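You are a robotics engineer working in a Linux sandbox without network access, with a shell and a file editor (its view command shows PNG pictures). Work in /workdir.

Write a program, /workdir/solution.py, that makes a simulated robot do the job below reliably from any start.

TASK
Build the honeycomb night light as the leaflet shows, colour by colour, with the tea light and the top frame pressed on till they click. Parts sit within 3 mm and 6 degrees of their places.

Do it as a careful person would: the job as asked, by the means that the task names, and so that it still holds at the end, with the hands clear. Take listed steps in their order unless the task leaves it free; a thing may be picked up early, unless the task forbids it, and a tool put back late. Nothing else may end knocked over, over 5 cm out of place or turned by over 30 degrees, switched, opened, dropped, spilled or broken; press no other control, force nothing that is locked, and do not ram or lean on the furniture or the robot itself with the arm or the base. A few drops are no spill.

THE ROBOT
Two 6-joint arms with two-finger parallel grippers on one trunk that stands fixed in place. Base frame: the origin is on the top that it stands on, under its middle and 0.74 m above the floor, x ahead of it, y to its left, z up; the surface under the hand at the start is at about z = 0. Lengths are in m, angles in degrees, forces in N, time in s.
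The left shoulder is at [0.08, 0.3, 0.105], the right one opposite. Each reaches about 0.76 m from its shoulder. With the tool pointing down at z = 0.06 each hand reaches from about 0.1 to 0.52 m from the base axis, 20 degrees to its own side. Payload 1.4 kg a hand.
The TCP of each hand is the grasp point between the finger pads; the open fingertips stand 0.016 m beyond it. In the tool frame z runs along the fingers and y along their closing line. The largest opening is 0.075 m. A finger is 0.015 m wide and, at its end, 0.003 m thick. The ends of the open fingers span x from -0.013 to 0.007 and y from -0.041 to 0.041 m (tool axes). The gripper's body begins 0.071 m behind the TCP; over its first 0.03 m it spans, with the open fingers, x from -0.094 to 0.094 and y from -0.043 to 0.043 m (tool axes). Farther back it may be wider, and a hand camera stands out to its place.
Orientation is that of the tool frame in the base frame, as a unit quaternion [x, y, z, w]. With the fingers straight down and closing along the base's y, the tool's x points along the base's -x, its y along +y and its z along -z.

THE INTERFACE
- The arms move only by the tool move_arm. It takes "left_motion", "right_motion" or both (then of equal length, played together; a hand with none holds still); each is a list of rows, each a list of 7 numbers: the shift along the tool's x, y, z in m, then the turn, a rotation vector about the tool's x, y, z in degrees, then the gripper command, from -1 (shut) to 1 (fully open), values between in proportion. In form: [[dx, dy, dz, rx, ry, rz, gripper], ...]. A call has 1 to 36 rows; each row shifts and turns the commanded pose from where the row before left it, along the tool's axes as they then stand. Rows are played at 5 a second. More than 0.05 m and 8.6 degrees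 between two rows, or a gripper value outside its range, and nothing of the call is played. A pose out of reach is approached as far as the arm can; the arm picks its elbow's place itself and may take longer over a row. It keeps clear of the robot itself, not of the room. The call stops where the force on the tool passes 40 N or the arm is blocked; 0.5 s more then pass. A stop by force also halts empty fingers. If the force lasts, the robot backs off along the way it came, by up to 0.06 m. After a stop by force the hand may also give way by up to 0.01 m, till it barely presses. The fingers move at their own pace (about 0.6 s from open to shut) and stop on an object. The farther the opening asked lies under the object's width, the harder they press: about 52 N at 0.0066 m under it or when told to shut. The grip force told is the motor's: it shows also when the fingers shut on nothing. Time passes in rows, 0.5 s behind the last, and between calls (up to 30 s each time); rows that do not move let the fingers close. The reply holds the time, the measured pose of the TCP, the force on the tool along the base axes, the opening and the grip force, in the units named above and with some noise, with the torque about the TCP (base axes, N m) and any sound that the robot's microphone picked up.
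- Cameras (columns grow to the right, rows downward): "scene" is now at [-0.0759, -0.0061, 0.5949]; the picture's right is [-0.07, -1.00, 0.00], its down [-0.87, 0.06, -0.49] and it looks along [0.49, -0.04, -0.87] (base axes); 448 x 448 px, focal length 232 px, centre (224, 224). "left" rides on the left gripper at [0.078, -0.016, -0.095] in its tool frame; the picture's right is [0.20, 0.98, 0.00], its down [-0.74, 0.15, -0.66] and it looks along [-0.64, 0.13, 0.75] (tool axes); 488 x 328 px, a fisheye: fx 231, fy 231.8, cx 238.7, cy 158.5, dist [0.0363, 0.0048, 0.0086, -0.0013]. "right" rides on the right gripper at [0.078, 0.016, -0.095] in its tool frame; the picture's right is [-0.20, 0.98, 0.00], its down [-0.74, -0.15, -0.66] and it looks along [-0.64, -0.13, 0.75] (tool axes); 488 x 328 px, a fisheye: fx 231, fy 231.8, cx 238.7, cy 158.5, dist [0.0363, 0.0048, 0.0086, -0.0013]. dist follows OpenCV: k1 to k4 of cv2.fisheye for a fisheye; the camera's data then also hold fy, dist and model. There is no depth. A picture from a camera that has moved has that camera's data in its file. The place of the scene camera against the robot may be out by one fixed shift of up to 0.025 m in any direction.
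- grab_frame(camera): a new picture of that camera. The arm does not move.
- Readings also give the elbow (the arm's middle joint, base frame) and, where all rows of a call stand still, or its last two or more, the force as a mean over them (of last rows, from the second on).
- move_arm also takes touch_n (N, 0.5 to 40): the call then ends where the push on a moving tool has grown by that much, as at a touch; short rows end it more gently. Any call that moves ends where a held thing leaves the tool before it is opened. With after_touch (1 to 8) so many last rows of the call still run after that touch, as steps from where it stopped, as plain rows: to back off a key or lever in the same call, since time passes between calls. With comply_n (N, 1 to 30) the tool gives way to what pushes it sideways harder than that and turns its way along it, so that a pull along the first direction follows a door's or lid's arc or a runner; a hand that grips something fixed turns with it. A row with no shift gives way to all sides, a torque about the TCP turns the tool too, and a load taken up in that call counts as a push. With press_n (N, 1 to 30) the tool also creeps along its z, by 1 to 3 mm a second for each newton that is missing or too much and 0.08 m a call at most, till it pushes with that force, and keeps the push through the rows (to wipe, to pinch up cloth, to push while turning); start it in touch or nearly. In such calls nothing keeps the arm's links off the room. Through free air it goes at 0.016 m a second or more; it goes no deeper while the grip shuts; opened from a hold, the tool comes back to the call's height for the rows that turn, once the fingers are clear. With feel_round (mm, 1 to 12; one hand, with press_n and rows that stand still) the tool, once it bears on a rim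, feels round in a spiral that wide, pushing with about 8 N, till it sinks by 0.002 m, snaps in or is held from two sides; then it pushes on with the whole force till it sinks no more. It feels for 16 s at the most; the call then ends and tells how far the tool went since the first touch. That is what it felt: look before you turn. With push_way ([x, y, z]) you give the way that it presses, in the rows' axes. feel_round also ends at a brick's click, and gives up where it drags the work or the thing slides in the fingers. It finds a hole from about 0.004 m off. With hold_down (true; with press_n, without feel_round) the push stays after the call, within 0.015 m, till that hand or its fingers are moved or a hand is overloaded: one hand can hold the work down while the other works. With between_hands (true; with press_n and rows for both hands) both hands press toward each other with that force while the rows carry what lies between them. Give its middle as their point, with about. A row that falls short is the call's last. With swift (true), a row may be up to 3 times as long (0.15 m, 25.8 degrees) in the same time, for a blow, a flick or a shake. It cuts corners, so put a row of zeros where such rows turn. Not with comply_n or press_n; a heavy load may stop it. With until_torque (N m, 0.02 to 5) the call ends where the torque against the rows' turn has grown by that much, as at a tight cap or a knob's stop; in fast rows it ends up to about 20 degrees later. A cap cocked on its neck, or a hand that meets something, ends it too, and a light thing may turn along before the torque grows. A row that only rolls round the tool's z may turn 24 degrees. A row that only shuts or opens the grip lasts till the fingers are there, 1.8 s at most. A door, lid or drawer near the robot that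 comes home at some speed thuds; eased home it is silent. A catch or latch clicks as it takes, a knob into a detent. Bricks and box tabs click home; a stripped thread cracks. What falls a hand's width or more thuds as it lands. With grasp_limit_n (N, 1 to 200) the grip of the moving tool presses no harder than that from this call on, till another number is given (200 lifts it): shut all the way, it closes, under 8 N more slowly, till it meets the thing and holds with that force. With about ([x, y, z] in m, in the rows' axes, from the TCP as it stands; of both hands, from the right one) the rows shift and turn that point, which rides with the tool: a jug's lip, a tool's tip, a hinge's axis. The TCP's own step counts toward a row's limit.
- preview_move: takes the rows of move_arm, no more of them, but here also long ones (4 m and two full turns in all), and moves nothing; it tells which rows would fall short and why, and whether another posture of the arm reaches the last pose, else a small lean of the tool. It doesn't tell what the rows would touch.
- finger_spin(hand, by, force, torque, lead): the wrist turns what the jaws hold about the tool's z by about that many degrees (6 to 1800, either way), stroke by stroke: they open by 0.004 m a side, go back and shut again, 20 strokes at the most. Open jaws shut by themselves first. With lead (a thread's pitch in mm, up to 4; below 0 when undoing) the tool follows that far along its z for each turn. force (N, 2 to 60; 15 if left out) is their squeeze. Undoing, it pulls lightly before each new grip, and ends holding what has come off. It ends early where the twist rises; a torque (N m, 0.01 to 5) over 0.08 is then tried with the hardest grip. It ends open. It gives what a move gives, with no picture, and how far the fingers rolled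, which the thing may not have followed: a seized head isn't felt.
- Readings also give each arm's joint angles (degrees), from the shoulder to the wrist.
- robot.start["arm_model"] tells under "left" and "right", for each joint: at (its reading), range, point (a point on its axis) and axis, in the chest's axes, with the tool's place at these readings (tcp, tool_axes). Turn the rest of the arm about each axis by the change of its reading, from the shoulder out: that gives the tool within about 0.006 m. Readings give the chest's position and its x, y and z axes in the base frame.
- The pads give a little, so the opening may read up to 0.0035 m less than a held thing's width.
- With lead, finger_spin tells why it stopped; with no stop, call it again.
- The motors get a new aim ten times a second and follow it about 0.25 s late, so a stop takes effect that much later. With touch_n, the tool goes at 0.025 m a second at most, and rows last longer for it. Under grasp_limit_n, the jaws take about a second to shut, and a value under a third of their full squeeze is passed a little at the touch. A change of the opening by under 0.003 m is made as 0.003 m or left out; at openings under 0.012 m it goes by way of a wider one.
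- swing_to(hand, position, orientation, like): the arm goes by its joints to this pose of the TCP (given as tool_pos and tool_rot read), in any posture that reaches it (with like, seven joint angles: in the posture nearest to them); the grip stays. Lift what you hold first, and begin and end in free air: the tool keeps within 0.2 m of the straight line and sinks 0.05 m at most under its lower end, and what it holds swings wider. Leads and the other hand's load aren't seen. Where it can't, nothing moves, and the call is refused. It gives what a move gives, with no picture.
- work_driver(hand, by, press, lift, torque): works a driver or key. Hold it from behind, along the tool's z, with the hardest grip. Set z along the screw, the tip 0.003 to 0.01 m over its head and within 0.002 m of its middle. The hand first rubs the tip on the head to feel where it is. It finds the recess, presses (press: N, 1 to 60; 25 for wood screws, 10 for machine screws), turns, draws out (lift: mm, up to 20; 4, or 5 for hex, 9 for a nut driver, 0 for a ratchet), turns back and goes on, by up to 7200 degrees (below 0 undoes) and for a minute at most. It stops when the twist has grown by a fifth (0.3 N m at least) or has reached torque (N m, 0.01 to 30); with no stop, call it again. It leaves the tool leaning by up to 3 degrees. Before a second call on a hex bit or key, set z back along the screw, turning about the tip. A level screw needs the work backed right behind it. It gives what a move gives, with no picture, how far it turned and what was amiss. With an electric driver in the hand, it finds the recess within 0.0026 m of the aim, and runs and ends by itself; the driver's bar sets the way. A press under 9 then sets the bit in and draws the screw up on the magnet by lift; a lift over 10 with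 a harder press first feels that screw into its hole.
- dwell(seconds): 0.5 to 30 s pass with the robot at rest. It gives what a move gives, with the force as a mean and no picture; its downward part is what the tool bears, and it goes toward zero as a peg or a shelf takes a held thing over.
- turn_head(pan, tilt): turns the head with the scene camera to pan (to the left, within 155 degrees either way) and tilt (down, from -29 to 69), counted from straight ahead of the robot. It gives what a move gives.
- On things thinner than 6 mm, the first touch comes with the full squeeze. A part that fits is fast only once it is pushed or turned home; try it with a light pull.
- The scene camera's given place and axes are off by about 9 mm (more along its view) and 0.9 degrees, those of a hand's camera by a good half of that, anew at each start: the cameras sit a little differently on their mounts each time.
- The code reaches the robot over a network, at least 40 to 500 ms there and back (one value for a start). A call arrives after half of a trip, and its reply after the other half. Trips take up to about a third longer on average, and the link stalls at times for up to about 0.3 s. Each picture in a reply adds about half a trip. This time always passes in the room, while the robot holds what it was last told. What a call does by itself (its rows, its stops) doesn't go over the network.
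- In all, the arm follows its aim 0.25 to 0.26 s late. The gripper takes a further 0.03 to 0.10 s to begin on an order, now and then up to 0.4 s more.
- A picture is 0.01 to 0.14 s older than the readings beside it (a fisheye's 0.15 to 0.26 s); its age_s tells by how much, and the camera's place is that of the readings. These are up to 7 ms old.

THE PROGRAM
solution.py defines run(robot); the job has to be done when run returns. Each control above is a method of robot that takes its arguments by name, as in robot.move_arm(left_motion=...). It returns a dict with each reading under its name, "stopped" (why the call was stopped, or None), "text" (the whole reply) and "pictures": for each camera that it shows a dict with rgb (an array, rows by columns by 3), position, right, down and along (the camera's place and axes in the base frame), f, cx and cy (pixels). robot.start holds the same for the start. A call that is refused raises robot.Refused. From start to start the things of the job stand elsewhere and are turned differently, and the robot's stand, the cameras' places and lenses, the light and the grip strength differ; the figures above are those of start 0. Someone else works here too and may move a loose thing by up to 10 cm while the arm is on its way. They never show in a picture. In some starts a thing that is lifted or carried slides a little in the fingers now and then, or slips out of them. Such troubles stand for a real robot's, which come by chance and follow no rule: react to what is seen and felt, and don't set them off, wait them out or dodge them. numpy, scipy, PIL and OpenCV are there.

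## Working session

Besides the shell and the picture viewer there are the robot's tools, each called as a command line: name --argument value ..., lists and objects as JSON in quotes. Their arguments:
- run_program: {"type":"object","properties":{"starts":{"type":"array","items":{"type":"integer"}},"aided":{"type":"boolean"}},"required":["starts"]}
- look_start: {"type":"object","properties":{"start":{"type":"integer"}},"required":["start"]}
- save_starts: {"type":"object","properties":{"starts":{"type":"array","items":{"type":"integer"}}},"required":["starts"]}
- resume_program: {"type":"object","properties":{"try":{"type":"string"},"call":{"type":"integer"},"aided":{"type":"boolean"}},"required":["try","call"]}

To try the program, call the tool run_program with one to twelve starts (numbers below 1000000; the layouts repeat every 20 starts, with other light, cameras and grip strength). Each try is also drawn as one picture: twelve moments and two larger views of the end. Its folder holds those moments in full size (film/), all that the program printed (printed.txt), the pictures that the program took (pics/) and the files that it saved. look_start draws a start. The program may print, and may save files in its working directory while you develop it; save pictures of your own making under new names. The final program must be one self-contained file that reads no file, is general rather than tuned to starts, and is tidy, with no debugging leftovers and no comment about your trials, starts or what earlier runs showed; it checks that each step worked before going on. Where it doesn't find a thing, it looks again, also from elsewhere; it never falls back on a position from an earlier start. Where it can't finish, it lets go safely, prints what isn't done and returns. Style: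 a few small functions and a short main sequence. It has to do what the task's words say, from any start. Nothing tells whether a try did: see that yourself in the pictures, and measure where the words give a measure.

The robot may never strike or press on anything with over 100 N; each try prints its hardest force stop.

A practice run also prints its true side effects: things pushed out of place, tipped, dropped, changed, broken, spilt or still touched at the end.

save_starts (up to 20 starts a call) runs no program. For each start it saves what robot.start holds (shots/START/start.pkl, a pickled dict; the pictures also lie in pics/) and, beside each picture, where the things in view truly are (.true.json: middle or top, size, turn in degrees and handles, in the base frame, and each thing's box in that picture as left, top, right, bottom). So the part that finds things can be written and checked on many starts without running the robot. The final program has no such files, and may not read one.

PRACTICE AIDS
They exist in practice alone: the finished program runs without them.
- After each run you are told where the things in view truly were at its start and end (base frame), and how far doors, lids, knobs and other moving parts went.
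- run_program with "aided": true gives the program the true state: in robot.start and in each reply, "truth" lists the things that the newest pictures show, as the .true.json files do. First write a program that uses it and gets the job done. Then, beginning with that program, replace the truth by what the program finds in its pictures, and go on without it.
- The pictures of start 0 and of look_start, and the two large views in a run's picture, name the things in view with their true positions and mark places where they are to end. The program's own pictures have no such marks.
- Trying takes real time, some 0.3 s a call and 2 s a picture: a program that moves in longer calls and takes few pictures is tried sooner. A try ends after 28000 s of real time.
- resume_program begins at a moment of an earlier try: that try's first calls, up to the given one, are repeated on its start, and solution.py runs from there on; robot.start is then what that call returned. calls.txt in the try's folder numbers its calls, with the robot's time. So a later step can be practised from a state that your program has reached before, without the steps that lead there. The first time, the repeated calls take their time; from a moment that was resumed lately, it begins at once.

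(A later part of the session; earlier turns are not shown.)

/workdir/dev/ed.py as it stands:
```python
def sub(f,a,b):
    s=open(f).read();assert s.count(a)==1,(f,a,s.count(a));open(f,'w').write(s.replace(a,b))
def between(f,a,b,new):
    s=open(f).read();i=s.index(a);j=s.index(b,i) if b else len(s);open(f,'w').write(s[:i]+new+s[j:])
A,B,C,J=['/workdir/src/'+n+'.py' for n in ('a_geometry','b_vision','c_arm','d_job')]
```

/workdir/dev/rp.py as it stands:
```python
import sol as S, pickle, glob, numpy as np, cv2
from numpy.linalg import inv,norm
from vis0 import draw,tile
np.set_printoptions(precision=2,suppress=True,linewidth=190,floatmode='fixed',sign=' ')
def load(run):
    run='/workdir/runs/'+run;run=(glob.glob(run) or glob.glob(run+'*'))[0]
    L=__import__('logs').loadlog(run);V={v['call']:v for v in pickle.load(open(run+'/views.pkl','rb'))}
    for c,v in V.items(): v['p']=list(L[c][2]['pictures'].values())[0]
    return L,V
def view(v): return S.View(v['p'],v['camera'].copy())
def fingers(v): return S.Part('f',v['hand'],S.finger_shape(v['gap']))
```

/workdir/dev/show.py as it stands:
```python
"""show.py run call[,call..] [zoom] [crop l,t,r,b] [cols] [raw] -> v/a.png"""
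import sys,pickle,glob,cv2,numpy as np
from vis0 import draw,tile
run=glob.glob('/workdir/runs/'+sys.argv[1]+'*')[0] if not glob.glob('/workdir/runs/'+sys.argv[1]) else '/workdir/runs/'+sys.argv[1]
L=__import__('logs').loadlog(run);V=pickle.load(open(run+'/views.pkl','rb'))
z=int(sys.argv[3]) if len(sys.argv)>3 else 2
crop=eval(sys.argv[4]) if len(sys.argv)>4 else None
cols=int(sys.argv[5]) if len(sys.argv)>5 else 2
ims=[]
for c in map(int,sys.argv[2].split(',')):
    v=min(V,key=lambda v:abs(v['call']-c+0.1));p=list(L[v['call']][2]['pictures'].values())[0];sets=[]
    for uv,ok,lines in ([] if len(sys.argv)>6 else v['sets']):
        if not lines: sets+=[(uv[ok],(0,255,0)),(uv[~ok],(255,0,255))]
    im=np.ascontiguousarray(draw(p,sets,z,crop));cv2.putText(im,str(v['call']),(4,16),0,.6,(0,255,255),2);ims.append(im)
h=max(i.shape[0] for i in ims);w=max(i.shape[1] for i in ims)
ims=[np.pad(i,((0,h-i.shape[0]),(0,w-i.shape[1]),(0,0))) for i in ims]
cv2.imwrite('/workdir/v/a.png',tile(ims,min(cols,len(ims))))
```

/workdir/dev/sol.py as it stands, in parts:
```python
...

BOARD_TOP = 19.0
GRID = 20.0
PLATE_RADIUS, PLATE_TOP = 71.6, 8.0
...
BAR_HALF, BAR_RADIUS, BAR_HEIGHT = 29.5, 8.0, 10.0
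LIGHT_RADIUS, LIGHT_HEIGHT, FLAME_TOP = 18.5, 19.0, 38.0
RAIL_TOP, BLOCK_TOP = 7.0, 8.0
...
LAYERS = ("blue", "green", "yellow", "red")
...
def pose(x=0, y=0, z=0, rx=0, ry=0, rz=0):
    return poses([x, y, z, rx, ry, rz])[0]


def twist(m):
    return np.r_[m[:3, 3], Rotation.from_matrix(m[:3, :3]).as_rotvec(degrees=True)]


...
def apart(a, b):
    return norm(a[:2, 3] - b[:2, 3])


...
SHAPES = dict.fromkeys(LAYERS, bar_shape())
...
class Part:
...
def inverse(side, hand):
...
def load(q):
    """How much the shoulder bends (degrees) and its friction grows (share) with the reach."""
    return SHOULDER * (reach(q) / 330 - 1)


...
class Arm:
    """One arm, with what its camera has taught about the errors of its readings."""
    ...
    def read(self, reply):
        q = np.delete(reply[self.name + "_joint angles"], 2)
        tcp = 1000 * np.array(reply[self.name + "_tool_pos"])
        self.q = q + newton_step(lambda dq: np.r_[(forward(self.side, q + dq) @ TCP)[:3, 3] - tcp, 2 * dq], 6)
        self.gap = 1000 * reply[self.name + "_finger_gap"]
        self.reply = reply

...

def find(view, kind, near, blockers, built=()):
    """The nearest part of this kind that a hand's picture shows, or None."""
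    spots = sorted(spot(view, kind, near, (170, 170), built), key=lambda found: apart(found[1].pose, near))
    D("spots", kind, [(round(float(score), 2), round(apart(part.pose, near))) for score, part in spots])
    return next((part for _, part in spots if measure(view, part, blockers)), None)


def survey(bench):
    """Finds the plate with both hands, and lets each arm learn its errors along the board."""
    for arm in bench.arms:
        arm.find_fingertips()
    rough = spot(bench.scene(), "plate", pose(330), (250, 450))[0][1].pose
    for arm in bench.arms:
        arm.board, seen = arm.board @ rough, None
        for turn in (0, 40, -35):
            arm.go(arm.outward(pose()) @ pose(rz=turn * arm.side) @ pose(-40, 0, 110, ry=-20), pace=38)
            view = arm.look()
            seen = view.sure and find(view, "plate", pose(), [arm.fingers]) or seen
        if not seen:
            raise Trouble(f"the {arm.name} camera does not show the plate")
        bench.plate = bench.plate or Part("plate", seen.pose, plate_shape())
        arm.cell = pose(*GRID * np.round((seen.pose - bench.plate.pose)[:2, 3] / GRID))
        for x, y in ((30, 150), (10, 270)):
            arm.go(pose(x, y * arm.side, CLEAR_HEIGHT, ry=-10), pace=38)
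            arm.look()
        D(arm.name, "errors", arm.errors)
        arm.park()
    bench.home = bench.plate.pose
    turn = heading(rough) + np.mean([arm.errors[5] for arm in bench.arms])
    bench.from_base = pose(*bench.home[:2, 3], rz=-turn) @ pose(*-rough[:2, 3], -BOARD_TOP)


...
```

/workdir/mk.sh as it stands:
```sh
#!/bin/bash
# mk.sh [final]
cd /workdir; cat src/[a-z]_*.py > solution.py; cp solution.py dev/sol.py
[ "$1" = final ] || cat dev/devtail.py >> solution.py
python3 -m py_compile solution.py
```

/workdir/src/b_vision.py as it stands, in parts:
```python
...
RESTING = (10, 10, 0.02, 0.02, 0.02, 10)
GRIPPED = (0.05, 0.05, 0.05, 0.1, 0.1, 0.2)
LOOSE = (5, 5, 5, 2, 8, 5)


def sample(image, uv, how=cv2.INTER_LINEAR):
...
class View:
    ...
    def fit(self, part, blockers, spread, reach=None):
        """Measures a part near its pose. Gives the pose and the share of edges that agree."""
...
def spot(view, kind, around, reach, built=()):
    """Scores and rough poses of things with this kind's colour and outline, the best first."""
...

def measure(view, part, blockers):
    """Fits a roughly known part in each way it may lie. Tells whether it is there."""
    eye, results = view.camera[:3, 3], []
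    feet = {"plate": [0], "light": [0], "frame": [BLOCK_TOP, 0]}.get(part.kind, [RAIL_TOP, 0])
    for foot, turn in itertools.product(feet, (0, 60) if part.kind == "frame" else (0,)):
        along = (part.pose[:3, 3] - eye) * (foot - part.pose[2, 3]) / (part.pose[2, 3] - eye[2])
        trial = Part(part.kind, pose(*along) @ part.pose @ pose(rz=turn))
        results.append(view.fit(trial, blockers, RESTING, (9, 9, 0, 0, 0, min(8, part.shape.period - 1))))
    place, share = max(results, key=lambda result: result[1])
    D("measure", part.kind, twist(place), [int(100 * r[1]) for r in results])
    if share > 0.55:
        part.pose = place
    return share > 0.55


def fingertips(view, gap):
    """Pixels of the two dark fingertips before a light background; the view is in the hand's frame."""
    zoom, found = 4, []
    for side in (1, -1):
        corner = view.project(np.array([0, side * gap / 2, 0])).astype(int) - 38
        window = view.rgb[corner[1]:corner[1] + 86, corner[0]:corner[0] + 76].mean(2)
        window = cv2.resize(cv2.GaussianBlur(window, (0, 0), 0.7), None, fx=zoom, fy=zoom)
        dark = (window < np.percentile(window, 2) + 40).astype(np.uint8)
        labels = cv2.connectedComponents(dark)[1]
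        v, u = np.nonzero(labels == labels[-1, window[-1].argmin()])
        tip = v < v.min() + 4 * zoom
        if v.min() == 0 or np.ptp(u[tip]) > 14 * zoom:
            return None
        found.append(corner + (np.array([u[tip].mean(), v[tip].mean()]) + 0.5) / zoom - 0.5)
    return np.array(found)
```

```bash
cd /workdir && cat > dev/cmd.py <<'E'
"""cmd.py run arm from to: commanded vs measured joints"""
import sys,pickle,glob,numpy as np,sol as S
np.set_printoptions(precision=1,suppress=True,linewidth=190,floatmode='fixed',sign=' ')
def trace(L,h):
    side=1 if h=='left' else -1
    class R: start=L[0][2]
    a=S.Arm(R,h);C=a.command@S.TCP
    for i,(n,k,r) in enumerate(L):
        if n=='swing_to' and k['hand']==h:
            C=S.pose(*1000*np.array(k['position']));C[:3,:3]=S.Rotation.from_quat(k['orientation']).as_matrix()
        elif h+'_motion' not in k: continue
        Q=[]
        for row in k.get(h+'_motion',[[0]*7]): C=C@S.pose(*np.array(row[:6])*[1000,1000,1000,1,1,1]);Q.append(S.inverse(side,C@np.linalg.inv(S.TCP)))
        a.read(r);yield i,n,np.array(Q),a.q,r
if __name__=='__main__':
    L=pickle.load(open(glob.glob('/workdir/runs/'+sys.argv[1])[0]+'/log.pkl','rb'));h=sys.argv[2]
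    for i,n,Q,q,r in trace(L,h):
        if int(sys.argv[3])<=i<=int(sys.argv[4]): print(i,n[:2],len(Q),'%.1f'%r['clock'],'q',q,'q-cmd',q-Q[-1]-S.SAG,'J4max %.1f'%Q[:,3].max(),'z %.0f'%(1000*r[h+'_tool_pos'][2]-35),r.get('heard',''))
E
python3 dev/cmd.py 014_start17 left 96 116; python3 dev/cmd.py 014_start17 left 258 268; python3 -c "
import pickle
s=pickle.load(open('shots/0/start.pkl','rb'));print([j['range'] for j in s['arm_model']['left']['joints']] if 'joints' in s['arm_model']['left'] else s['arm_model']['left'])"
```

```text
96 mo 2 170.8 q [ 56.0  53.5  20.2  78.7  92.2  23.4] q-cmd [-0.0 -2.8  5.1 -3.8  0.0 -0.0] J4max 85.4 z 121 
98 mo 2 172.5 q [ 56.0  54.1  18.3  79.3  92.5  23.4] q-cmd [ 0.0  0.6 -1.9 -0.4  0.0 -0.0] J4max 82.6 z 125 
99 mo 2 173.5 q [ 56.1  55.5  15.9  80.7  92.5  23.4] q-cmd [ 0.0  1.4 -2.4  0.4 -0.0 -0.0] J4max 83.2 z 123 
100 mo 2 174.6 q [ 56.2  57.6  13.8  82.8  92.5  23.4] q-cmd [ 0.1  2.2 -2.1  1.1 -0.0  0.0] J4max 84.4 z 112 
101 mo 2 175.6 q [ 56.1  55.4  17.8  80.7  92.8  23.4] q-cmd [-0.0 -1.9  3.4 -2.8 -0.1 -0.0] J4max 85.9 z 114 
102 mo 2 176.7 q [ 56.1  53.9  18.8  79.0  92.9  23.4] q-cmd [-0.0 -1.5  1.0 -2.7  0.1  0.0] J4max 84.3 z 125 
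103 mo 2 177.7 q [ 56.1  54.6  16.9  79.7  92.7  23.4] q-cmd [-0.0  0.7 -1.9 -0.3 -0.1  0.0] J4max 82.9 z 127 
104 mo 2 178.8 q [ 56.0  54.5  16.9  79.7  92.7  23.4] q-cmd [-0.1 -0.1  0.1 -1.0 -0.0 -0.0] J4max 83.6 z 128 
105 mo 2 179.9 q [ 56.0  55.0  16.1  80.2  92.6  23.4] q-cmd [-0.0  0.5 -0.8 -0.5  0.1 -0.0] J4max 83.6 z 127 
106 mo 2 181.1 q [ 56.0  54.9  16.1  80.2  92.4  23.4] q-cmd [-0.1 -0.1  0.0 -1.0 -0.1 -0.0] J4max 84.1 z 127 
107 mo 2 182.1 q [ 56.0  53.7  18.8  78.9  92.3  23.4] q-cmd [ 0.0 -1.2  2.7 -2.3  0.0  0.0] J4max 84.1 z 126 
109 mo 2 183.8 q [ 56.0  55.4  16.3  80.7  92.4  23.4] q-cmd [ 0.0  1.7 -2.5  0.8 -0.0  0.0] J4max 82.8 z 121 
110 mo 2 184.9 q [ 56.0  57.0  14.7  82.5  92.4  23.4] q-cmd [ 0.0  1.6 -1.6  0.8 -0.0 -0.0] J4max 84.3 z 113 
111 mo 2 186.0 q [ 56.0  57.4  14.7  82.9  92.4  23.4] q-cmd [ 0.1  0.4 -0.0 -0.6 -0.0  0.0] J4max 85.9 z 109 
112 mo 2 187.2 q [ 56.1  53.7  19.4  79.1  92.7  23.4] q-cmd [ 0.1 -3.7  4.7 -4.7  0.1 -0.0] J4max 86.5 z 123 
113 mo 2 188.3 q [ 56.1  56.0  16.4  80.8  92.9  23.4] q-cmd [ 0.0  2.3 -3.0  0.7  0.1  0.0] J4max 83.0 z 115 
114 mo 2 189.3 q [ 56.1  54.7  18.3  79.4  92.9  23.4] q-cmd [-0.0 -1.4  1.9 -2.4  0.0 -0.0] J4max 84.5 z 120 
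115 mo 2 190.4 q [ 56.0  57.5  14.9  82.3  92.8  23.4] q-cmd [-0.1  2.8 -3.4  1.9 -0.1 -0.0] J4max 83.3 z 108 
116 mo 2 191.4 q [ 56.0  57.1  15.5  82.7  92.7  23.4] q-cmd [ 0.0 -0.4  0.6 -0.6  0.1 -0.0] J4max 86.0 z 108 
259 mo 6 417.2 q [  32.9    7.1  114.4   47.0   93.4   29.1] q-cmd [ 0.0  0.1 -0.4  0.1 -0.1  0.1] J4max 49.3 z 11 
261 mo 2 418.8 q [  33.0    7.2  114.5   47.4   93.3   29.1] q-cmd [ 0.0  0.0  0.1  0.1 -0.1 -0.0] J4max 49.4 z 10 
262 mo 6 420.7 q [  32.9    7.9  114.5   47.4   93.3   29.1] q-cmd [-0.0  0.0  0.0 -0.0  0.0  0.0] J4max 47.4 z 7 
263 mo 2 421.9 q [  33.0    7.9  114.5   47.5   93.5   29.1] q-cmd [ 0.0 -0.0  0.0  0.1  0.2  0.0] J4max 47.4 z 6 
265 mo 18 426.8 q [ 57.1  42.2  47.8  78.5  91.7  15.7] q-cmd [-0.1  0.3 -0.5  0.1  0.1  0.3] J4max 79.4 z 81 
267 mo 29 434.7 q [  31.9   13.6  104.7   54.8   91.2   26.4] q-cmd [-0.1 -0.2 -0.4  0.2 -0.4  0.2] J4max 83.7 z 20 
268 mo 2 436.3 q [  31.9   13.5  104.6   54.8   90.9   26.4] q-cmd [-0.1 -0.1 -0.1 -0.0 -0.3 -0.0] J4max 54.8 z 21 
{'at': [0.63, 25.21, 0.0, 75.45, 79.88, 89.22, 0.91], 'range': [[-148.0, 173.0], [-88.0, 118.0], [0.0, 0.0], [2.0, 175.0], [-88.0, 88.0], [2.0, 178.0], [-118.0, 118.0]], 'point': [[0.06, 0.3, -0.0409], [0.08, 0.2998, 0.0], [0.08, 0.2998, 0.0], [0.1925, 0.2985, 0.2389], [0.4443, 0.2957, 0.2525], [0.4831, 0.2953, 0.1782], [0.4433, 0.2953, 0.1432]], 'axis': [[0.0, 0.0, -1.0], [0.0111, 0.9999, 0.0], [0.0, 0.0, 0.0], [0.0111, 0.9999, 0.0], [0.0111, 0.9999, 0.0], [0.9999, -0.0111, -0.0094], [0.0096, 0.0135, 0.9999]], 'slides': [False, False, False, False, False, False, False], 'tcp': [0.398, 0.2933, 0.0127], 'tool_axes': [[-0.9999, -0.0048, 0.0097], [-0.0049, 0.9999, -0.0134], [-0.0096, -0.0135, -0.9999]]}
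```

```bash
cd /workdir && python3 dev/moves.py '01[34]_*' | grep -v "drilled bar" | cut -c1-110 | grep -v "^265\|frame \[.* [789][0-9] "; python3 dev/moves.py 014_start2 | cut -c1-130
```

```text
== /workdir/runs/013_start3
1 3.3 battery tea light [355 323  38 -91   0] -> [429 303  38 -88   0]  [[-1.3, -1.4, -0.8]]
== /workdir/runs/013_start5
== /workdir/runs/013_start6
1 3.2 battery tea light [335 295  38 -92   0] -> [ 236  304   38 -104    0]  [[-0.9, -0.3, 0.4]]
67 132.5 honeycomb night light leaflet [646  -8 133 -89   0] -> [654 -20 133 -90   0]  [[-4.8, 2.7, 6.1]]
165 293.2 honeycomb night light leaflet [654 -20 133 -90   0] -> [654 -27 133 -90   0]  [[-5.2, 3.0, 9.5]]
== /workdir/runs/014_start1
== /workdir/runs/014_start10
== /workdir/runs/014_start13
== /workdir/runs/014_start14
== /workdir/runs/014_start15
== /workdir/runs/014_start16
== /workdir/runs/014_start17
60 121.2 dowelled hexagon plate [344 -37  51 -93   0] -> [346 -40  50 -92   0]  [[-1.6, 2.7, 5.5]]
143 227.4 battery tea light [ 347  -40   46 -158    0] -> [ 336  -26   46 -167    0]  [[-2.6, 4.1, -1.9]]
143 227.4 dowelled hexagon plate [347 -40  51 -92   0] -> [ 336  -26   51 -101    0]  [[-2.6, 4.1, -1.9]]
== /workdir/runs/014_start2
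== /workdir/runs/014_start6
== /workdir/runs/014_start7
== /workdir/runs/014_start8
== /workdir/runs/014_start9
== /workdir/runs/014_start2
87 158.8 blue drilled bar [ 270 -134   39   31    0] -> [ 270 -134   32   31    0]  [[-0.2, -0.9, 1.2]]
108 193.2 blue drilled bar [342 100  31   1   0] -> [341 107  35   1  56]  [[-1.2, -0.8, 2.4]]
109 195.4 blue drilled bar [341 107  35   1  56] -> [341 111  30   0  63]  [[-0.9, -0.8, -0.2]]
110 196.4 blue drilled bar [341 111  30   0  63] -> [341 115  27   0  90]  [[0.8, 0.8, -0.8]]
144 250.6 blue drilled bar [ 342 -172   41   91    1] -> [ 342 -172   32   92    0]  [[-2.1, -2.6, -0.4]]
```

```bash
cd /workdir && sed -n '/^#25[3-9] /,/^#266 T/p' runs/014_start17/dbg.txt | cut -c1-150; sed -n '/^#9[0-9] /,/^#110 T/p' runs/014_start2/dbg.txt | cut -c1-150; python3 dev/cmd.py 014_start2 right 96 110;  python3 dev/show.py 014_start17 254,264 3 "(100,0,320,220)" 2 raw
```

```text
#253 spots blue [(0.93, 7)]
#253 measure blue [-64.51 163.02   7.00  -0.00   0.00   0.08] [96, 75]
#254 costs [[2.0, 0.0]] 0 1
#256 spots blue [(0.96, 0)]
#256 measure blue [-64.53 162.99   7.00   0.00   0.00   0.31] [96, 66]
#256 plan left lean 7 31.0 heading 0 -30
#258     track 0.92 0.91 [ 1.46  0.46 -1.93  0.48 -1.29 -0.27]
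#260     track 0.90 0.88 [-0.05  0.00 -0.01 -0.03  0.30  0.07]
#261     steer 1 [-0.65  0.35  0.06]
#264     track 0.86 0.83 [ 0.32  0.27 -0.60  0.80 -0.06  0.08]
#264   closed gap 15.8 [-1.09 -0.57 -0.12  0.24  0.45  1.07]
#266 look left True jump [-6.21  5.85  0.23]
#266     track 0.15 0.47 [ 5.03  0.81 -5.56 -0.69 -0.45  0.08]
#266     track 0.15 0.84 [-3.69 -0.78  0.95  0.23 -3.60  0.76]
#266     plate 0.21 [-26.96  -2.68  -7.75]
#266     plate 0.25 [-19.85  -6.86  -3.03]
#266 TROUBLE the plate is not where it was
#91 scene blue [(0.97, [-60.0, 166.0]), (0.97, [50.0, 272.0])]
#91 costs [[2.0, 2.0], [2.0, 1.0]] 1 1
#93 spots blue [(0.95, 8), (0.33, 124)]
#93 measure blue [ 51.97 265.01   7.00  -0.00   0.00  -0.02] [100, 71]
#93 plan right lean 7 31.0 heading -0 -30
#95     track 0.89 0.91 [ 0.13 -0.10 -0.28 -0.19  0.02 -0.05]
#97     track 0.87 0.89 [-0.29  0.06  0.28 -0.00  0.56 -0.11]
#107     steer 9 [ 17.73  23.72   0.01]
#110 TROUBLE the grip missed the blue part
96 mo 5 178.1 q [ 53.8  59.4  33.0  80.0  94.2  47.8] q-cmd [ 0.0  0.9 -1.4  0.8 -0.1  0.0] J4max 80.0 z 11 
98 mo 2 179.7 q [ 53.8  59.2  31.6  80.7  94.2  47.8] q-cmd [ 0.0 -0.2 -1.4  0.4 -0.0 -0.0] J4max 81.5 z 18 
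99 mo 2 180.7 q [ 53.7  59.3  29.4  82.1  94.2  47.8] q-cmd [-0.0  0.2 -2.2  0.9 -0.0 -0.0] J4max 82.3 z 26 
100 mo 2 181.9 q [ 53.7  60.1  25.7  83.4  93.9  47.8] q-cmd [-0.0  0.8 -3.7  0.8 -0.0  0.0] J4max 83.6 z 36 
101 mo 2 182.9 q [ 53.8  60.7  21.8  82.3  94.0  47.8] q-cmd [ 0.1  0.6 -3.9 -2.1  0.1 -0.0] J4max 85.9 z 49 
102 mo 2 183.9 q [ 53.8  61.8  18.5  82.5  94.1  47.8] q-cmd [-0.0  1.0 -3.3 -0.8  0.1  0.0] J4max 85.0 z 56 
103 mo 2 184.9 q [ 53.7  61.6  19.8  82.2  94.1  47.8] q-cmd [-0.0 -0.2  1.3 -1.3 -0.0 -0.0] J4max 85.4 z 51 
104 mo 2 185.9 q [ 53.8  61.4  19.2  82.0  94.0  47.8] q-cmd [ 0.0 -0.2 -0.6 -1.3  0.1  0.0] J4max 85.4 z 56 
105 mo 2 186.9 q [ 53.8  61.4  19.2  82.1  94.0  47.9] q-cmd [ 0.0  0.1  0.0 -0.9  0.0  0.1] J4max 85.4 z 56 
106 mo 2 188.0 q [ 53.8  61.6  19.1  82.3  94.0  47.9] q-cmd [ 0.0  0.2 -0.1 -0.8 -0.0  0.0] J4max 85.8 z 55 
107 mo 2 189.0 q [ 53.8  61.6  19.0  82.3  94.0  47.9] q-cmd [ 0.0  0.0 -0.1 -1.0 -0.0 -0.0] J4max 86.2 z 55 
108 mo 18 193.2 q [ 53.9  65.2  18.7  80.3  93.0  48.0] q-cmd [ 0.1 -1.4 -0.3 -2.0 -1.0  0.1] J4max 82.3 z 26 
109 mo 8 195.4 q [ 54.0  67.4  17.5  80.0  92.5  48.1] q-cmd [ 0.1  0.6 -1.2 -0.3 -0.5  0.1] J4max 80.3 z 12 
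110 mo 2 196.4 q [ 54.1  70.0  14.1  82.7  92.4  48.1] q-cmd [ 0.1  2.6 -3.4  2.7 -0.1 -0.0] J4max 80.0 z 3 
```

View /workdir/v/a.png

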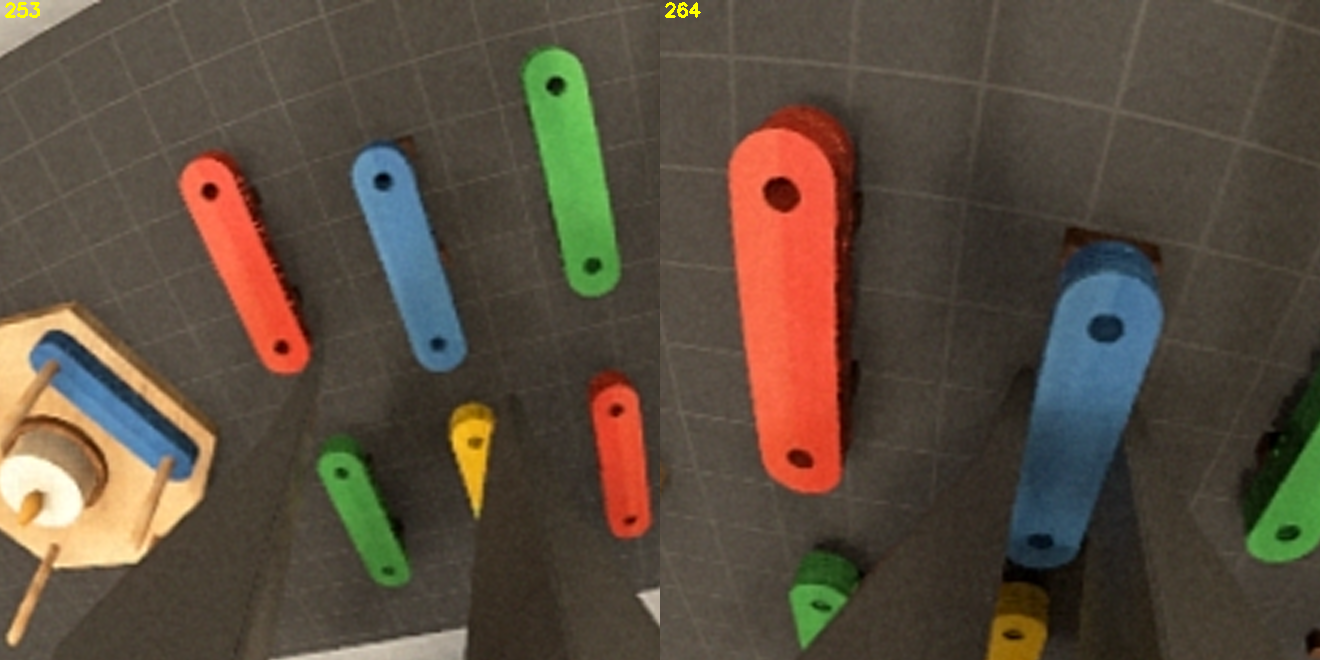

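```bash
cd /workdir && cat > dev/t11.py <<'E'
import sys,importlib.util
sp=importlib.util.spec_from_file_location('cmdx','/workdir/dev/cmd.py');m=importlib.util.module_from_spec(sp);sp.loader.exec_module(m)
import pickle,glob,numpy as np,re
rows=[]
for run in sorted(glob.glob('/workdir/runs/'+sys.argv[1])):
    L=pickle.load(open(run+'/log.pkl','rb'))
    for h in ('left','right'):
        last=None
        for i,n,Q,q,r in m.trace(L,h):
            if len(Q)==2 and last is not None and abs(Q[0]-Q[1])[3:].max()>.3 and abs(Q[0]-Q[1])[:3].max()<.01: rows.append([*last,*(q-last),i])
            last=q
    for l in open(run+'/dbg.txt'):
        g=re.match(r'#(\d+) +track (\S+) (\S+) \[(.*)\]',l)
        if g and float(g[3])>float(g[2])+.07 and float(g[2])<.66: print(run[-11:],l.strip())
R=np.array(rows)
for lo,hi in zip([0,25,30,35,40,45,50,60,80],[25,30,35,40,45,50,60,80,180]):
    k=(R[:,2]>lo)&(R[:,2]<=hi)
    if k.any(): print('J3',lo,hi,k.sum(),'drift>0.15: %.2f'%(abs(R[k,6:9]).max(1)>.15).mean(),'>0.4: %.2f'%(abs(R[k,6:9]).max(1)>.4).mean(),'mean',R[k,6:9].mean(0).round(2).tolist())
for lo,hi in zip([0,70,76,79,82,84],[70,76,79,82,84,90]):
    k=(R[:,3]>lo)&(R[:,3]<=hi)&(R[:,2]>40)
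    if k.any(): print('J4',lo,hi,k.sum(),'drift>0.15: %.2f'%(abs(R[k,6:9]).max(1)>.15).mean(),'mean',R[k,6:9].mean(0).round(2).tolist())
E
mv dev/cmd.py dev/cmds.py; sed -i 's/dev\/cmd.py/dev\/cmds.py/' dev/t11.py; python3 dev/t11.py '01[34]_*'; cat runs/014_*/dbg.txt | grep " plan " | awk '{print $5}' | sort -n | uniq -c | tr '\n' ';'
```

```text
/014_start1 #151     track 0.60 0.74 [-0.60  0.44  1.42 -0.79 -0.62  0.59]
/014_start1 #213     track 0.41 0.78 [ 0.32  0.15 -1.71 -0.08 -0.40 -0.23]
014_start10 #89     track 0.39 0.88 [-0.13  0.05 -0.79 -0.08 -0.35  0.38]
014_start10 #397     track 0.35 0.82 [ 0.33  0.12 -1.43 -0.63 -0.43 -0.01]
014_start13 #131     track 0.44 0.55 [-0.68 -0.20  0.77  0.15  0.79  0.12]
014_start13 #131     track 0.44 0.55 [ 0.00 -0.02  0.01 -0.10 -0.01 -0.01]
014_start13 #317     track 0.59 0.69 [-0.61 -0.39  1.70  1.56 -0.62 -0.43]
014_start13 #317     track 0.59 0.70 [-0.14  0.12  0.16  1.19  0.09  0.04]
014_start14 #147     track 0.57 0.67 [-0.80 -0.04  0.75  1.38  0.72  0.09]
014_start14 #147     track 0.57 0.68 [-0.45 -0.00  0.46  0.61  0.41  0.03]
014_start15 #407     track 0.44 0.88 [ 0.01 -0.01 -0.88  0.16 -0.35 -0.34]
014_start16 #227     track 0.35 0.81 [ 0.13  0.04 -1.01  0.52 -0.84  0.27]
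014_start16 #277     track 0.24 0.97 [-0.17  0.12 -0.95  0.22 -0.67  0.23]
014_start17 #266     track 0.15 0.47 [ 5.03  0.81 -5.56 -0.69 -0.45  0.08]
014_start17 #266     track 0.15 0.84 [-3.69 -0.78  0.95  0.23 -3.60  0.76]
/014_start6 #377     track 0.43 0.81 [ 0.70  0.18 -1.91 -0.89 -0.97 -0.24]
/014_start7 #235     track 0.56 0.76 [-0.58 -0.40  1.18  0.53 -0.08 -0.39]
J3 0 25 57 drift>0.15: 0.93 >0.4: 0.88 mean [-0.0, 0.17, -0.35]
J3 25 30 9 drift>0.15: 0.89 >0.4: 0.89 mean [0.01, 0.42, -1.83]
J3 30 35 16 drift>0.15: 0.94 >0.4: 0.81 mean [-0.04, 0.09, -1.42]
J3 35 40 40 drift>0.15: 0.60 >0.4: 0.33 mean [0.01, 0.01, -0.26]
J3 40 45 56 drift>0.15: 0.36 >0.4: 0.27 mean [-0.0, 0.03, -0.37]
J3 45 50 68 drift>0.15: 0.22 >0.4: 0.16 mean [-0.01, 0.01, -0.2]
J3 50 60 241 drift>0.15: 0.25 >0.4: 0.12 mean [-0.01, 0.01, -0.11]
J3 60 80 319 drift>0.15: 0.08 >0.4: 0.01 mean [-0.0, 0.01, -0.02]
J3 80 180 182 drift>0.15: 0.13 >0.4: 0.01 mean [-0.01, 0.0, -0.02]
J4 0 70 203 drift>0.15: 0.12 mean [-0.01, 0.0, -0.02]
J4 70 76 299 drift>0.15: 0.11 mean [-0.0, 0.0, -0.05]
J4 76 79 207 drift>0.15: 0.19 mean [-0.0, 0.0, -0.08]
J4 79 82 94 drift>0.15: 0.27 mean [-0.01, 0.03, -0.19]
J4 82 84 40 drift>0.15: 0.33 mean [-0.01, 0.03, -0.25]
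J4 84 90 23 drift>0.15: 0.52 mean [-0.04, 0.01, -0.35]
    126 7;     17 10;      7 13;      1 16;
```

```bash
cd /workdir && cat > dev/t12.py <<'E'
import sys,cmds as m,pickle,glob,numpy as np,sol as S
np.set_printoptions(precision=2)
for run in sorted(glob.glob('/workdir/runs/'+sys.argv[1])):
    L=pickle.load(open(run+'/log.pkl','rb'))
    for h in ('left','right'):
        last=None;d=[];e=[]
        for i,n,Q,q,r in m.trace(L,h):
            if len(Q)==2 and last is not None and abs(Q[0]-Q[1])[3:].max()>.3 and abs(Q[0]-Q[1])[:3].max()<.01 and 35<last[2]<60: d.append((q-last)[2])
            if len(Q)>8 and 35<q[2]<60 and abs(Q[-1]-Q[0])[0]>5: e.append(q-Q[-1]-S.SAG)
            last=q
        if d and e: print(run[-7:],h,len(d),'%.2f'%np.mean(d),len(e),np.mean(e,0),np.std(e,0)[:4],np.array(L[0][2][h+'_tool_pos']))
E
python3 dev/t12.py '01[34]_*'
```

```text
_start3 left 34 -0.19 8 [ 0.03  0.20 -0.25 -0.06  0.05  0.14] [ 0.05  0.19  0.38  0.24] [ 0.40  0.29  0.11]
_start3 right 9 0.05 9 [ 0.19 -0.65  1.72 -1.18  0.09  0.23] [ 0.12  0.25  0.67  0.34] [ 0.40 -0.29  0.12]
_start5 left 25 0.02 7 [ 0.06 -0.03  0.21 -0.36 -0.04  0.51] [ 0.08  0.33  0.51  0.27] [ 0.40  0.29  0.11]
_start5 right 7 -0.05 9 [-0.03 -0.01  0.19 -0.22 -0.15  0.05] [ 0.08  0.18  0.39  0.20] [ 0.40 -0.29  0.12]
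_start1 left 2 -0.05 3 [-0.12 -0.16  0.32 -0.40 -0.15  0.13] [ 0.08  0.20  0.51  0.40] [ 0.40  0.29  0.11]
_start1 right 14 -0.06 4 [-0.15  0.21 -0.27  0.15 -0.02  0.01] [ 0.09  0.13  0.15  0.18] [ 0.40 -0.29  0.12]
start10 left 25 -0.15 6 [-0.14 -0.06  0.11 -0.08 -0.00  0.08] [ 0.08  0.34  0.73  0.39] [ 0.40  0.29  0.11]
start13 left 16 -0.06 5 [-0.05  0.20  0.19 -0.03  0.03  0.32] [ 0.05  0.50  0.72  0.27] [ 0.40  0.29  0.11]
start13 right 8 -0.18 3 [-0.02  0.15 -0.19  0.08  0.26  0.08] [ 0.07  0.24  0.33  0.28] [ 0.40 -0.29  0.12]
start14 left 27 0.12 5 [-0.03 -0.02  0.00  0.09  0.07  0.24] [ 0.12  0.14  0.31  0.19] [ 0.40  0.29  0.11]
start14 right 8 -0.00 3 [-0.11 -0.32  0.52 -0.22  0.16 -0.04] [ 0.06  0.08  0.10  0.12] [ 0.40 -0.29  0.12]
start15 left 8 -0.06 5 [-0.20 -0.00  0.12 -0.00 -0.10  0.27] [ 0.09  0.20  0.53  0.37] [ 0.40  0.29  0.12]
start15 right 25 -0.34 4 [-0.14  0.37 -0.77  0.53  0.28  0.18] [ 0.09  0.22  0.53  0.25] [ 0.40 -0.29  0.12]
start16 left 36 -0.00 8 [ 0.06 -0.11  0.49 -0.28  0.04  0.29] [ 0.11  0.24  0.46  0.18] [ 0.40  0.29  0.12]
start16 right 17 -0.12 2 [-0.07  0.01 -0.01 -0.13 -0.14  0.22] [ 0.05  0.09  0.07  0.09] [ 0.40 -0.29  0.13]
start17 left 28 -1.08 5 [-0.05  0.38 -0.40 -0.41  0.12  0.29] [ 0.08  0.94  1.56  0.99] [ 0.40  0.29  0.11]
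_start6 left 23 -0.24 5 [-0.30 -0.10 -0.38  0.12 -0.14  0.20] [ 0.09  0.12  0.19  0.08] [ 0.40  0.29  0.11]
_start7 left 13 -0.01 5 [-0.05  0.15 -0.16 -0.10 -0.05  0.12] [ 0.11  0.30  0.43  0.27] [ 0.40  0.29  0.10]
_start8 left 44 -0.26 10 [-0.08 -0.03 -0.02 -0.13  0.20  0.21] [ 0.07  0.42  0.87  0.52] [ 0.40  0.29  0.12]
_start8 right 5 -0.07 4 [-0.11  0.11 -0.06 -0.14  0.07  0.12] [ 0.06  0.11  0.24  0.19] [ 0.40 -0.29  0.12]
_start9 left 25 -0.06 5 [-0.15 -0.13  0.21 -0.39 -0.08 -0.10] [ 0.09  0.27  0.38  0.25] [ 0.40  0.29  0.11]
_start9 right 3 -0.02 2 [-0.03  0.24 -0.47  0.30  0.10  0.14] [ 0.03  0.12  0.22  0.22] [ 0.40 -0.29  0.12]
```

```bash
cd /workdir && cp -r src src_v2 && PYTHONPATH=dev python3 - <<'E'
from ed import *
# ---- vision
between(B,'def measure(','def fingertips','''def postures(kind, fallen):
    """Heights and tilts at which a part may lie: as it was laid out, or after a fall."""
    feet = {"plate": [0], "light": [0], "frame": [BLOCK_TOP, 0]}.get(kind, [RAIL_TOP, 0])
    pitches = rolls = [0]
    if fallen:
        feet, pitches = (-9, 3, 15), np.degrees(np.array([-8, 0, 8]) / SHAPES[kind].radius)
        rolls = (-30, 0, 30, 90) if kind in LAYERS else pitches
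    for foot, turn, pitch, roll in itertools.product(feet, (0, 60) if kind == "frame" else [0], pitches, rolls):
        yield foot, pose(rz=turn) @ pose(ry=pitch) @ pose(rx=roll)


def measure(view, part, blockers, fallen=False):
    """Fits a roughly known part in each way it may lie. Gives the pose and the share that agrees."""
    eye, half, results = view.camera[:3, 3], (LIGHT_HEIGHT if part.kind == "light" else BAR_HEIGHT) / 2, []
    middle = part.pose @ pose(z=half)
    for foot, tilt in postures(part.kind, fallen):
        along = (middle[:3, 3] - eye) * (foot + half - middle[2, 3]) / (middle[2, 3] - eye[2])
        trial = Part(part.kind, pose(*along) @ middle @ tilt @ pose(z=-half))
        reach = np.r_[abs(np.array([9, 9, 0]) @ tilt[:3, :3].round()).clip(max=9),
                      abs(tilt[2, :3].round()) * min(8, part.shape.period - 1)]
        trial.pose, share = view.fit(trial, blockers, FREE if fallen else RESTING, reach)
        results.append(view.fit(trial, blockers, FREE) if fallen else (trial.pose, share))
    D("measure", part.kind, twist(max(results, key=lambda r: r[1])[0]), sorted(int(100 * r[1]) for r in results)[::-1][:8])
    return max(results, key=lambda result: result[1])


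''')
sub(B,'LOOSE = (5, 5, 5, 2, 8, 5)\n','LOOSE = (5, 5, 5, 2, 8, 5)\nFREE = (10, 10, 10, 15, 15, 15)\n')
between(J,'def find(','def survey(','''def find(view, kind, near, blockers, built=()):
    """The nearest part of this kind that a hand's picture shows, or None."""
    parts = [part for _, part in spot(view, kind, near, (170, 170), built) if part.pose[0, 3] < FAR_EDGE]
    for part in sorted(parts, key=lambda part: apart(part.pose, near)):
        place, share = measure(view, part, blockers)
        if share < 0.85 and kind != "plate":
            fallen, better = measure(view, part, blockers, fallen=True)
            place, share = max((place, share), (fallen, better - 0.1), key=lambda result: result[1])
        if share > 0.6:
            return Part(kind, place)
    return None


''')
sub(A,'BOARD_TOP = 19.0\n','BOARD_TOP, FAR_EDGE = 19.0, 160.0\n')
E
./mk.sh; cat > dev/t13.py <<'E'
from rp import *
import sys,time
S.D=print
L,V=load(sys.argv[1])
for c in map(int,sys.argv[3].split(',')):
    v=V[c];w=view(v);t=time.time()
    for kind in sys.argv[2].split(','):
        print('--',c,kind,v['hand'][:3,3],[(np.round(1000*np.array(t['centre'])).tolist(),t['yaw'],t['tilt']) for t in L[c][2]['truth'] if kind in t['name'] and t['tilt']>2])
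        for sc,part in S.spot(w,kind,v['hand'],(170,170))[:2]:
            print('  spot %.2f'%sc,S.twist(part.pose))
            S.measure(w,part,[fingers(v)]);t=time.time();p,sh=S.measure(w,part,[fingers(v)],True);print('     centre',(p@[0,0,5,1])[:3],'%.1fs'%(time.time()-t))
E
grep -n "spots\|measure" runs/014_start17/dbg.txt | tail -22 | cut -c1-120 | grep spots; grep "spots\|measure" runs/014_start2/dbg.txt | tail -5
```

```text
175:#256 spots blue [(0.96, 0)]
194:#278 spots blue [(0.94, 7)]
199:#284 spots blue [(0.9, 11), (0.78, 141)]
202:#287 spots blue [(0.92, 6), (0.67, 135)]
208:#293 spots blue [(0.94, 7)]
213:#299 spots blue [(0.94, 7)]
217:#305 spots blue [(0.91, 11), (0.8, 141)]
220:#308 spots blue [(0.92, 6), (0.65, 135)]
226:#314 spots blue [(0.95, 7), (0.28, 175)]
#116 measure blue [-58.15 165.02   7.00  -0.00   0.00  -0.08] [98, 54]
#150 spots blue [(0.62, 6)]
#150 measure blue [ 54.62 282.48  -0.00  -0.00   0.00  -1.68] [43, 46]
#156 spots blue [(0.62, 6)]
#156 measure blue [ 54.63 282.51  -0.00   0.00  -0.00  -1.70] [46, 60]
```

```bash
cd /workdir && python3 dev/t13.py 014_start17 blue 278,287; python3 dev/t13.py 014_start17 green,yellow 278; python3 dev/t13.py 014_start2 blue 150,158;  python3 dev/t13.py 014_start17 blue 153; python3 dev/show.py 014_start17 278,287 2 "(60,0,420,240)" 2 raw
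```

```text
-- 278 blue [-55.53 144.38  74.18] [([321.0, 116.0, 27.0], -6.0, 148), ([330.0, -199.0, 27.0], -20.0, 32)]
  spot 0.94 [-63.53 150.38   7.00   0.00   0.00   0.00]
measure blue [-59.82 151.95  -0.00  -0.00  -0.00  -4.49] [50, 46]
measure blue [-51.86 150.19 -28.40  90.81  20.20 -19.11] [96, 96, 94, 91, 90, 90, 90, 90]
     centre [-51.84 145.20 -28.62] 1.0s
  spot 0.28 [-21.53 -25.62   7.00   0.00   0.00  30.00]
measure blue [-26.01 -38.70   0.00  -0.00  -0.00  20.93] [59, 51]
measure blue [-35.68 -31.27   3.42  95.14  18.35  19.93] [72, 70, 68, 66, 65, 64, 62, 55]
     centre [-33.65 -35.81   2.88] 1.1s
-- 287 blue [ -33.05 -164.08   64.77] [([321.0, 116.0, 27.0], -6.0, 148), ([330.0, -199.0, 27.0], -20.0, 32)]
  spot 0.92 [ -35.05 -162.08    7.00    0.00    0.00  -18.00]
measure blue [ -30.15 -165.72    0.00   -0.00   -0.00  -13.94] [48, 34]
measure blue [ -29.20 -161.75    2.34   30.87   -5.06  -15.76] [95, 94, 94, 94, 75, 75, 74, 74]
     centre [ -29.98 -164.22    6.62] 1.1s
  spot 0.67 [-47.05 -32.08   7.00   0.00   0.00   6.00]
measure blue [-41.76 -28.63   0.00   0.00  -0.00  13.68] [53, 46]
measure blue [-46.38 -37.20   7.96   0.65  -0.75  21.23] [85, 84, 76, 76, 75, 74, 73, 69]
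     centre [-46.43 -37.27  12.96] 0.8s
-- 278 green [-55.53 144.38  74.18] [([404.0, -18.0, 27.0], -4.0, 90)]
  spot 0.87 [-79.53 130.38   7.00   0.00   0.00   0.00]
measure green [-78.92 130.18   7.00   0.00  -0.00   0.38] [92, 66]
measure green [-80.21 130.25   9.93   0.97   2.44   0.45] [100, 100, 98, 98, 94, 94, 94, 94]
     centre [-79.99 130.16  14.92] 1.1s
  spot 0.77 [ 24.47  24.38   7.00   0.00   0.00   0.00]
measure green [33.39 20.45 -0.00  0.00 -0.00 -0.13] [52, 44]
measure green [35.14 23.93  3.87 91.88 -0.45  1.07] [86, 86, 86, 86, 86, 86, 84, 83]
     centre [ 35.18  18.93   3.71] 1.0s
-- 278 yellow [-55.53 144.38  74.18] [([407.0, 30.0, 28.0], -4.0, 32)]
  spot 0.99 [ 24.47  72.38   7.00   0.00   0.00   0.00]
measure yellow [35.64 69.04 -0.00 -0.00 -0.00  0.37] [52, 33]
measure yellow [32.67 71.90  2.46 31.97 -0.34  0.40] [97, 97, 96, 96, 96, 86, 86, 84]
     centre [ 32.65  69.26   6.70] 1.0s
  spot 0.97 [-79.53 180.38   7.00   0.00   0.00   0.00]
measure yellow [-78.86 179.78   7.00   0.00   0.00  -0.39] [83, 33]
measure yellow [-79.46 179.77   8.17   2.82   1.28   0.16] [100, 100, 100, 100, 100, 96, 94, 94]
     centre [-79.35 179.52  13.16] 1.1s
-- 150 blue [  50.68  303.42   65.13] [([341.0, 115.0, 27.0], 0.0, 90)]
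  spot 0.63 [  48.68  281.42    7.00    0.00    0.00    0.00]
measure blue [ 53.65 282.52  -0.00   0.00   0.00  -1.72] [47, 44]
measure blue [ 57.27 283.90   3.45  82.88   1.87  -5.10] [100, 100, 100, 100, 100, 100, 100, 100]
     centre [  57.11  278.95    4.07] 1.0s
-- 158 blue [  61.79  293.41   14.90] [([342.0, 117.0, 27.0], 1.0, 90)]
  spot 0.69 [  49.79  283.41    7.00    0.00    0.00    0.00]
measure blue [ 57.44 278.10   0.00  -0.00   0.00   0.08] [35, 32]
measure blue [ 54.07 287.25   6.45  90.14  -0.23   0.51] [91, 90, 90, 90, 90, 89, 78, 76]
     centre [  54.09  282.25    6.44] 1.3s
-- 153 blue [  35.19 -131.70   65.12] [([330.0, -99.0, 31.0], -30.0, 14)]
  spot 0.92 [  31.19 -135.70    7.00    0.00    0.00    0.00]
measure blue [  31.98 -134.96    7.00   -0.00    0.00   -0.04] [98, 66]
measure blue [  32.52 -135.14    5.86   -0.37   -0.43    0.01] [98, 96, 96, 95, 93, 93, 93, 93]
     centre [  32.48 -135.11   10.86] 1.0s
  spot 0.62 [-22.81 -79.70   7.00   0.00   0.00 -12.00]
measure blue [-31.24 -72.22  -0.00   0.00   0.00 -25.08] [43, 25]
measure blue [-26.58 -67.00   3.21  28.75 -17.60 -29.74] [100, 95, 91, 89, 89, 88, 86, 86]
     centre [-28.58 -68.88   7.39] 0.7s
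```

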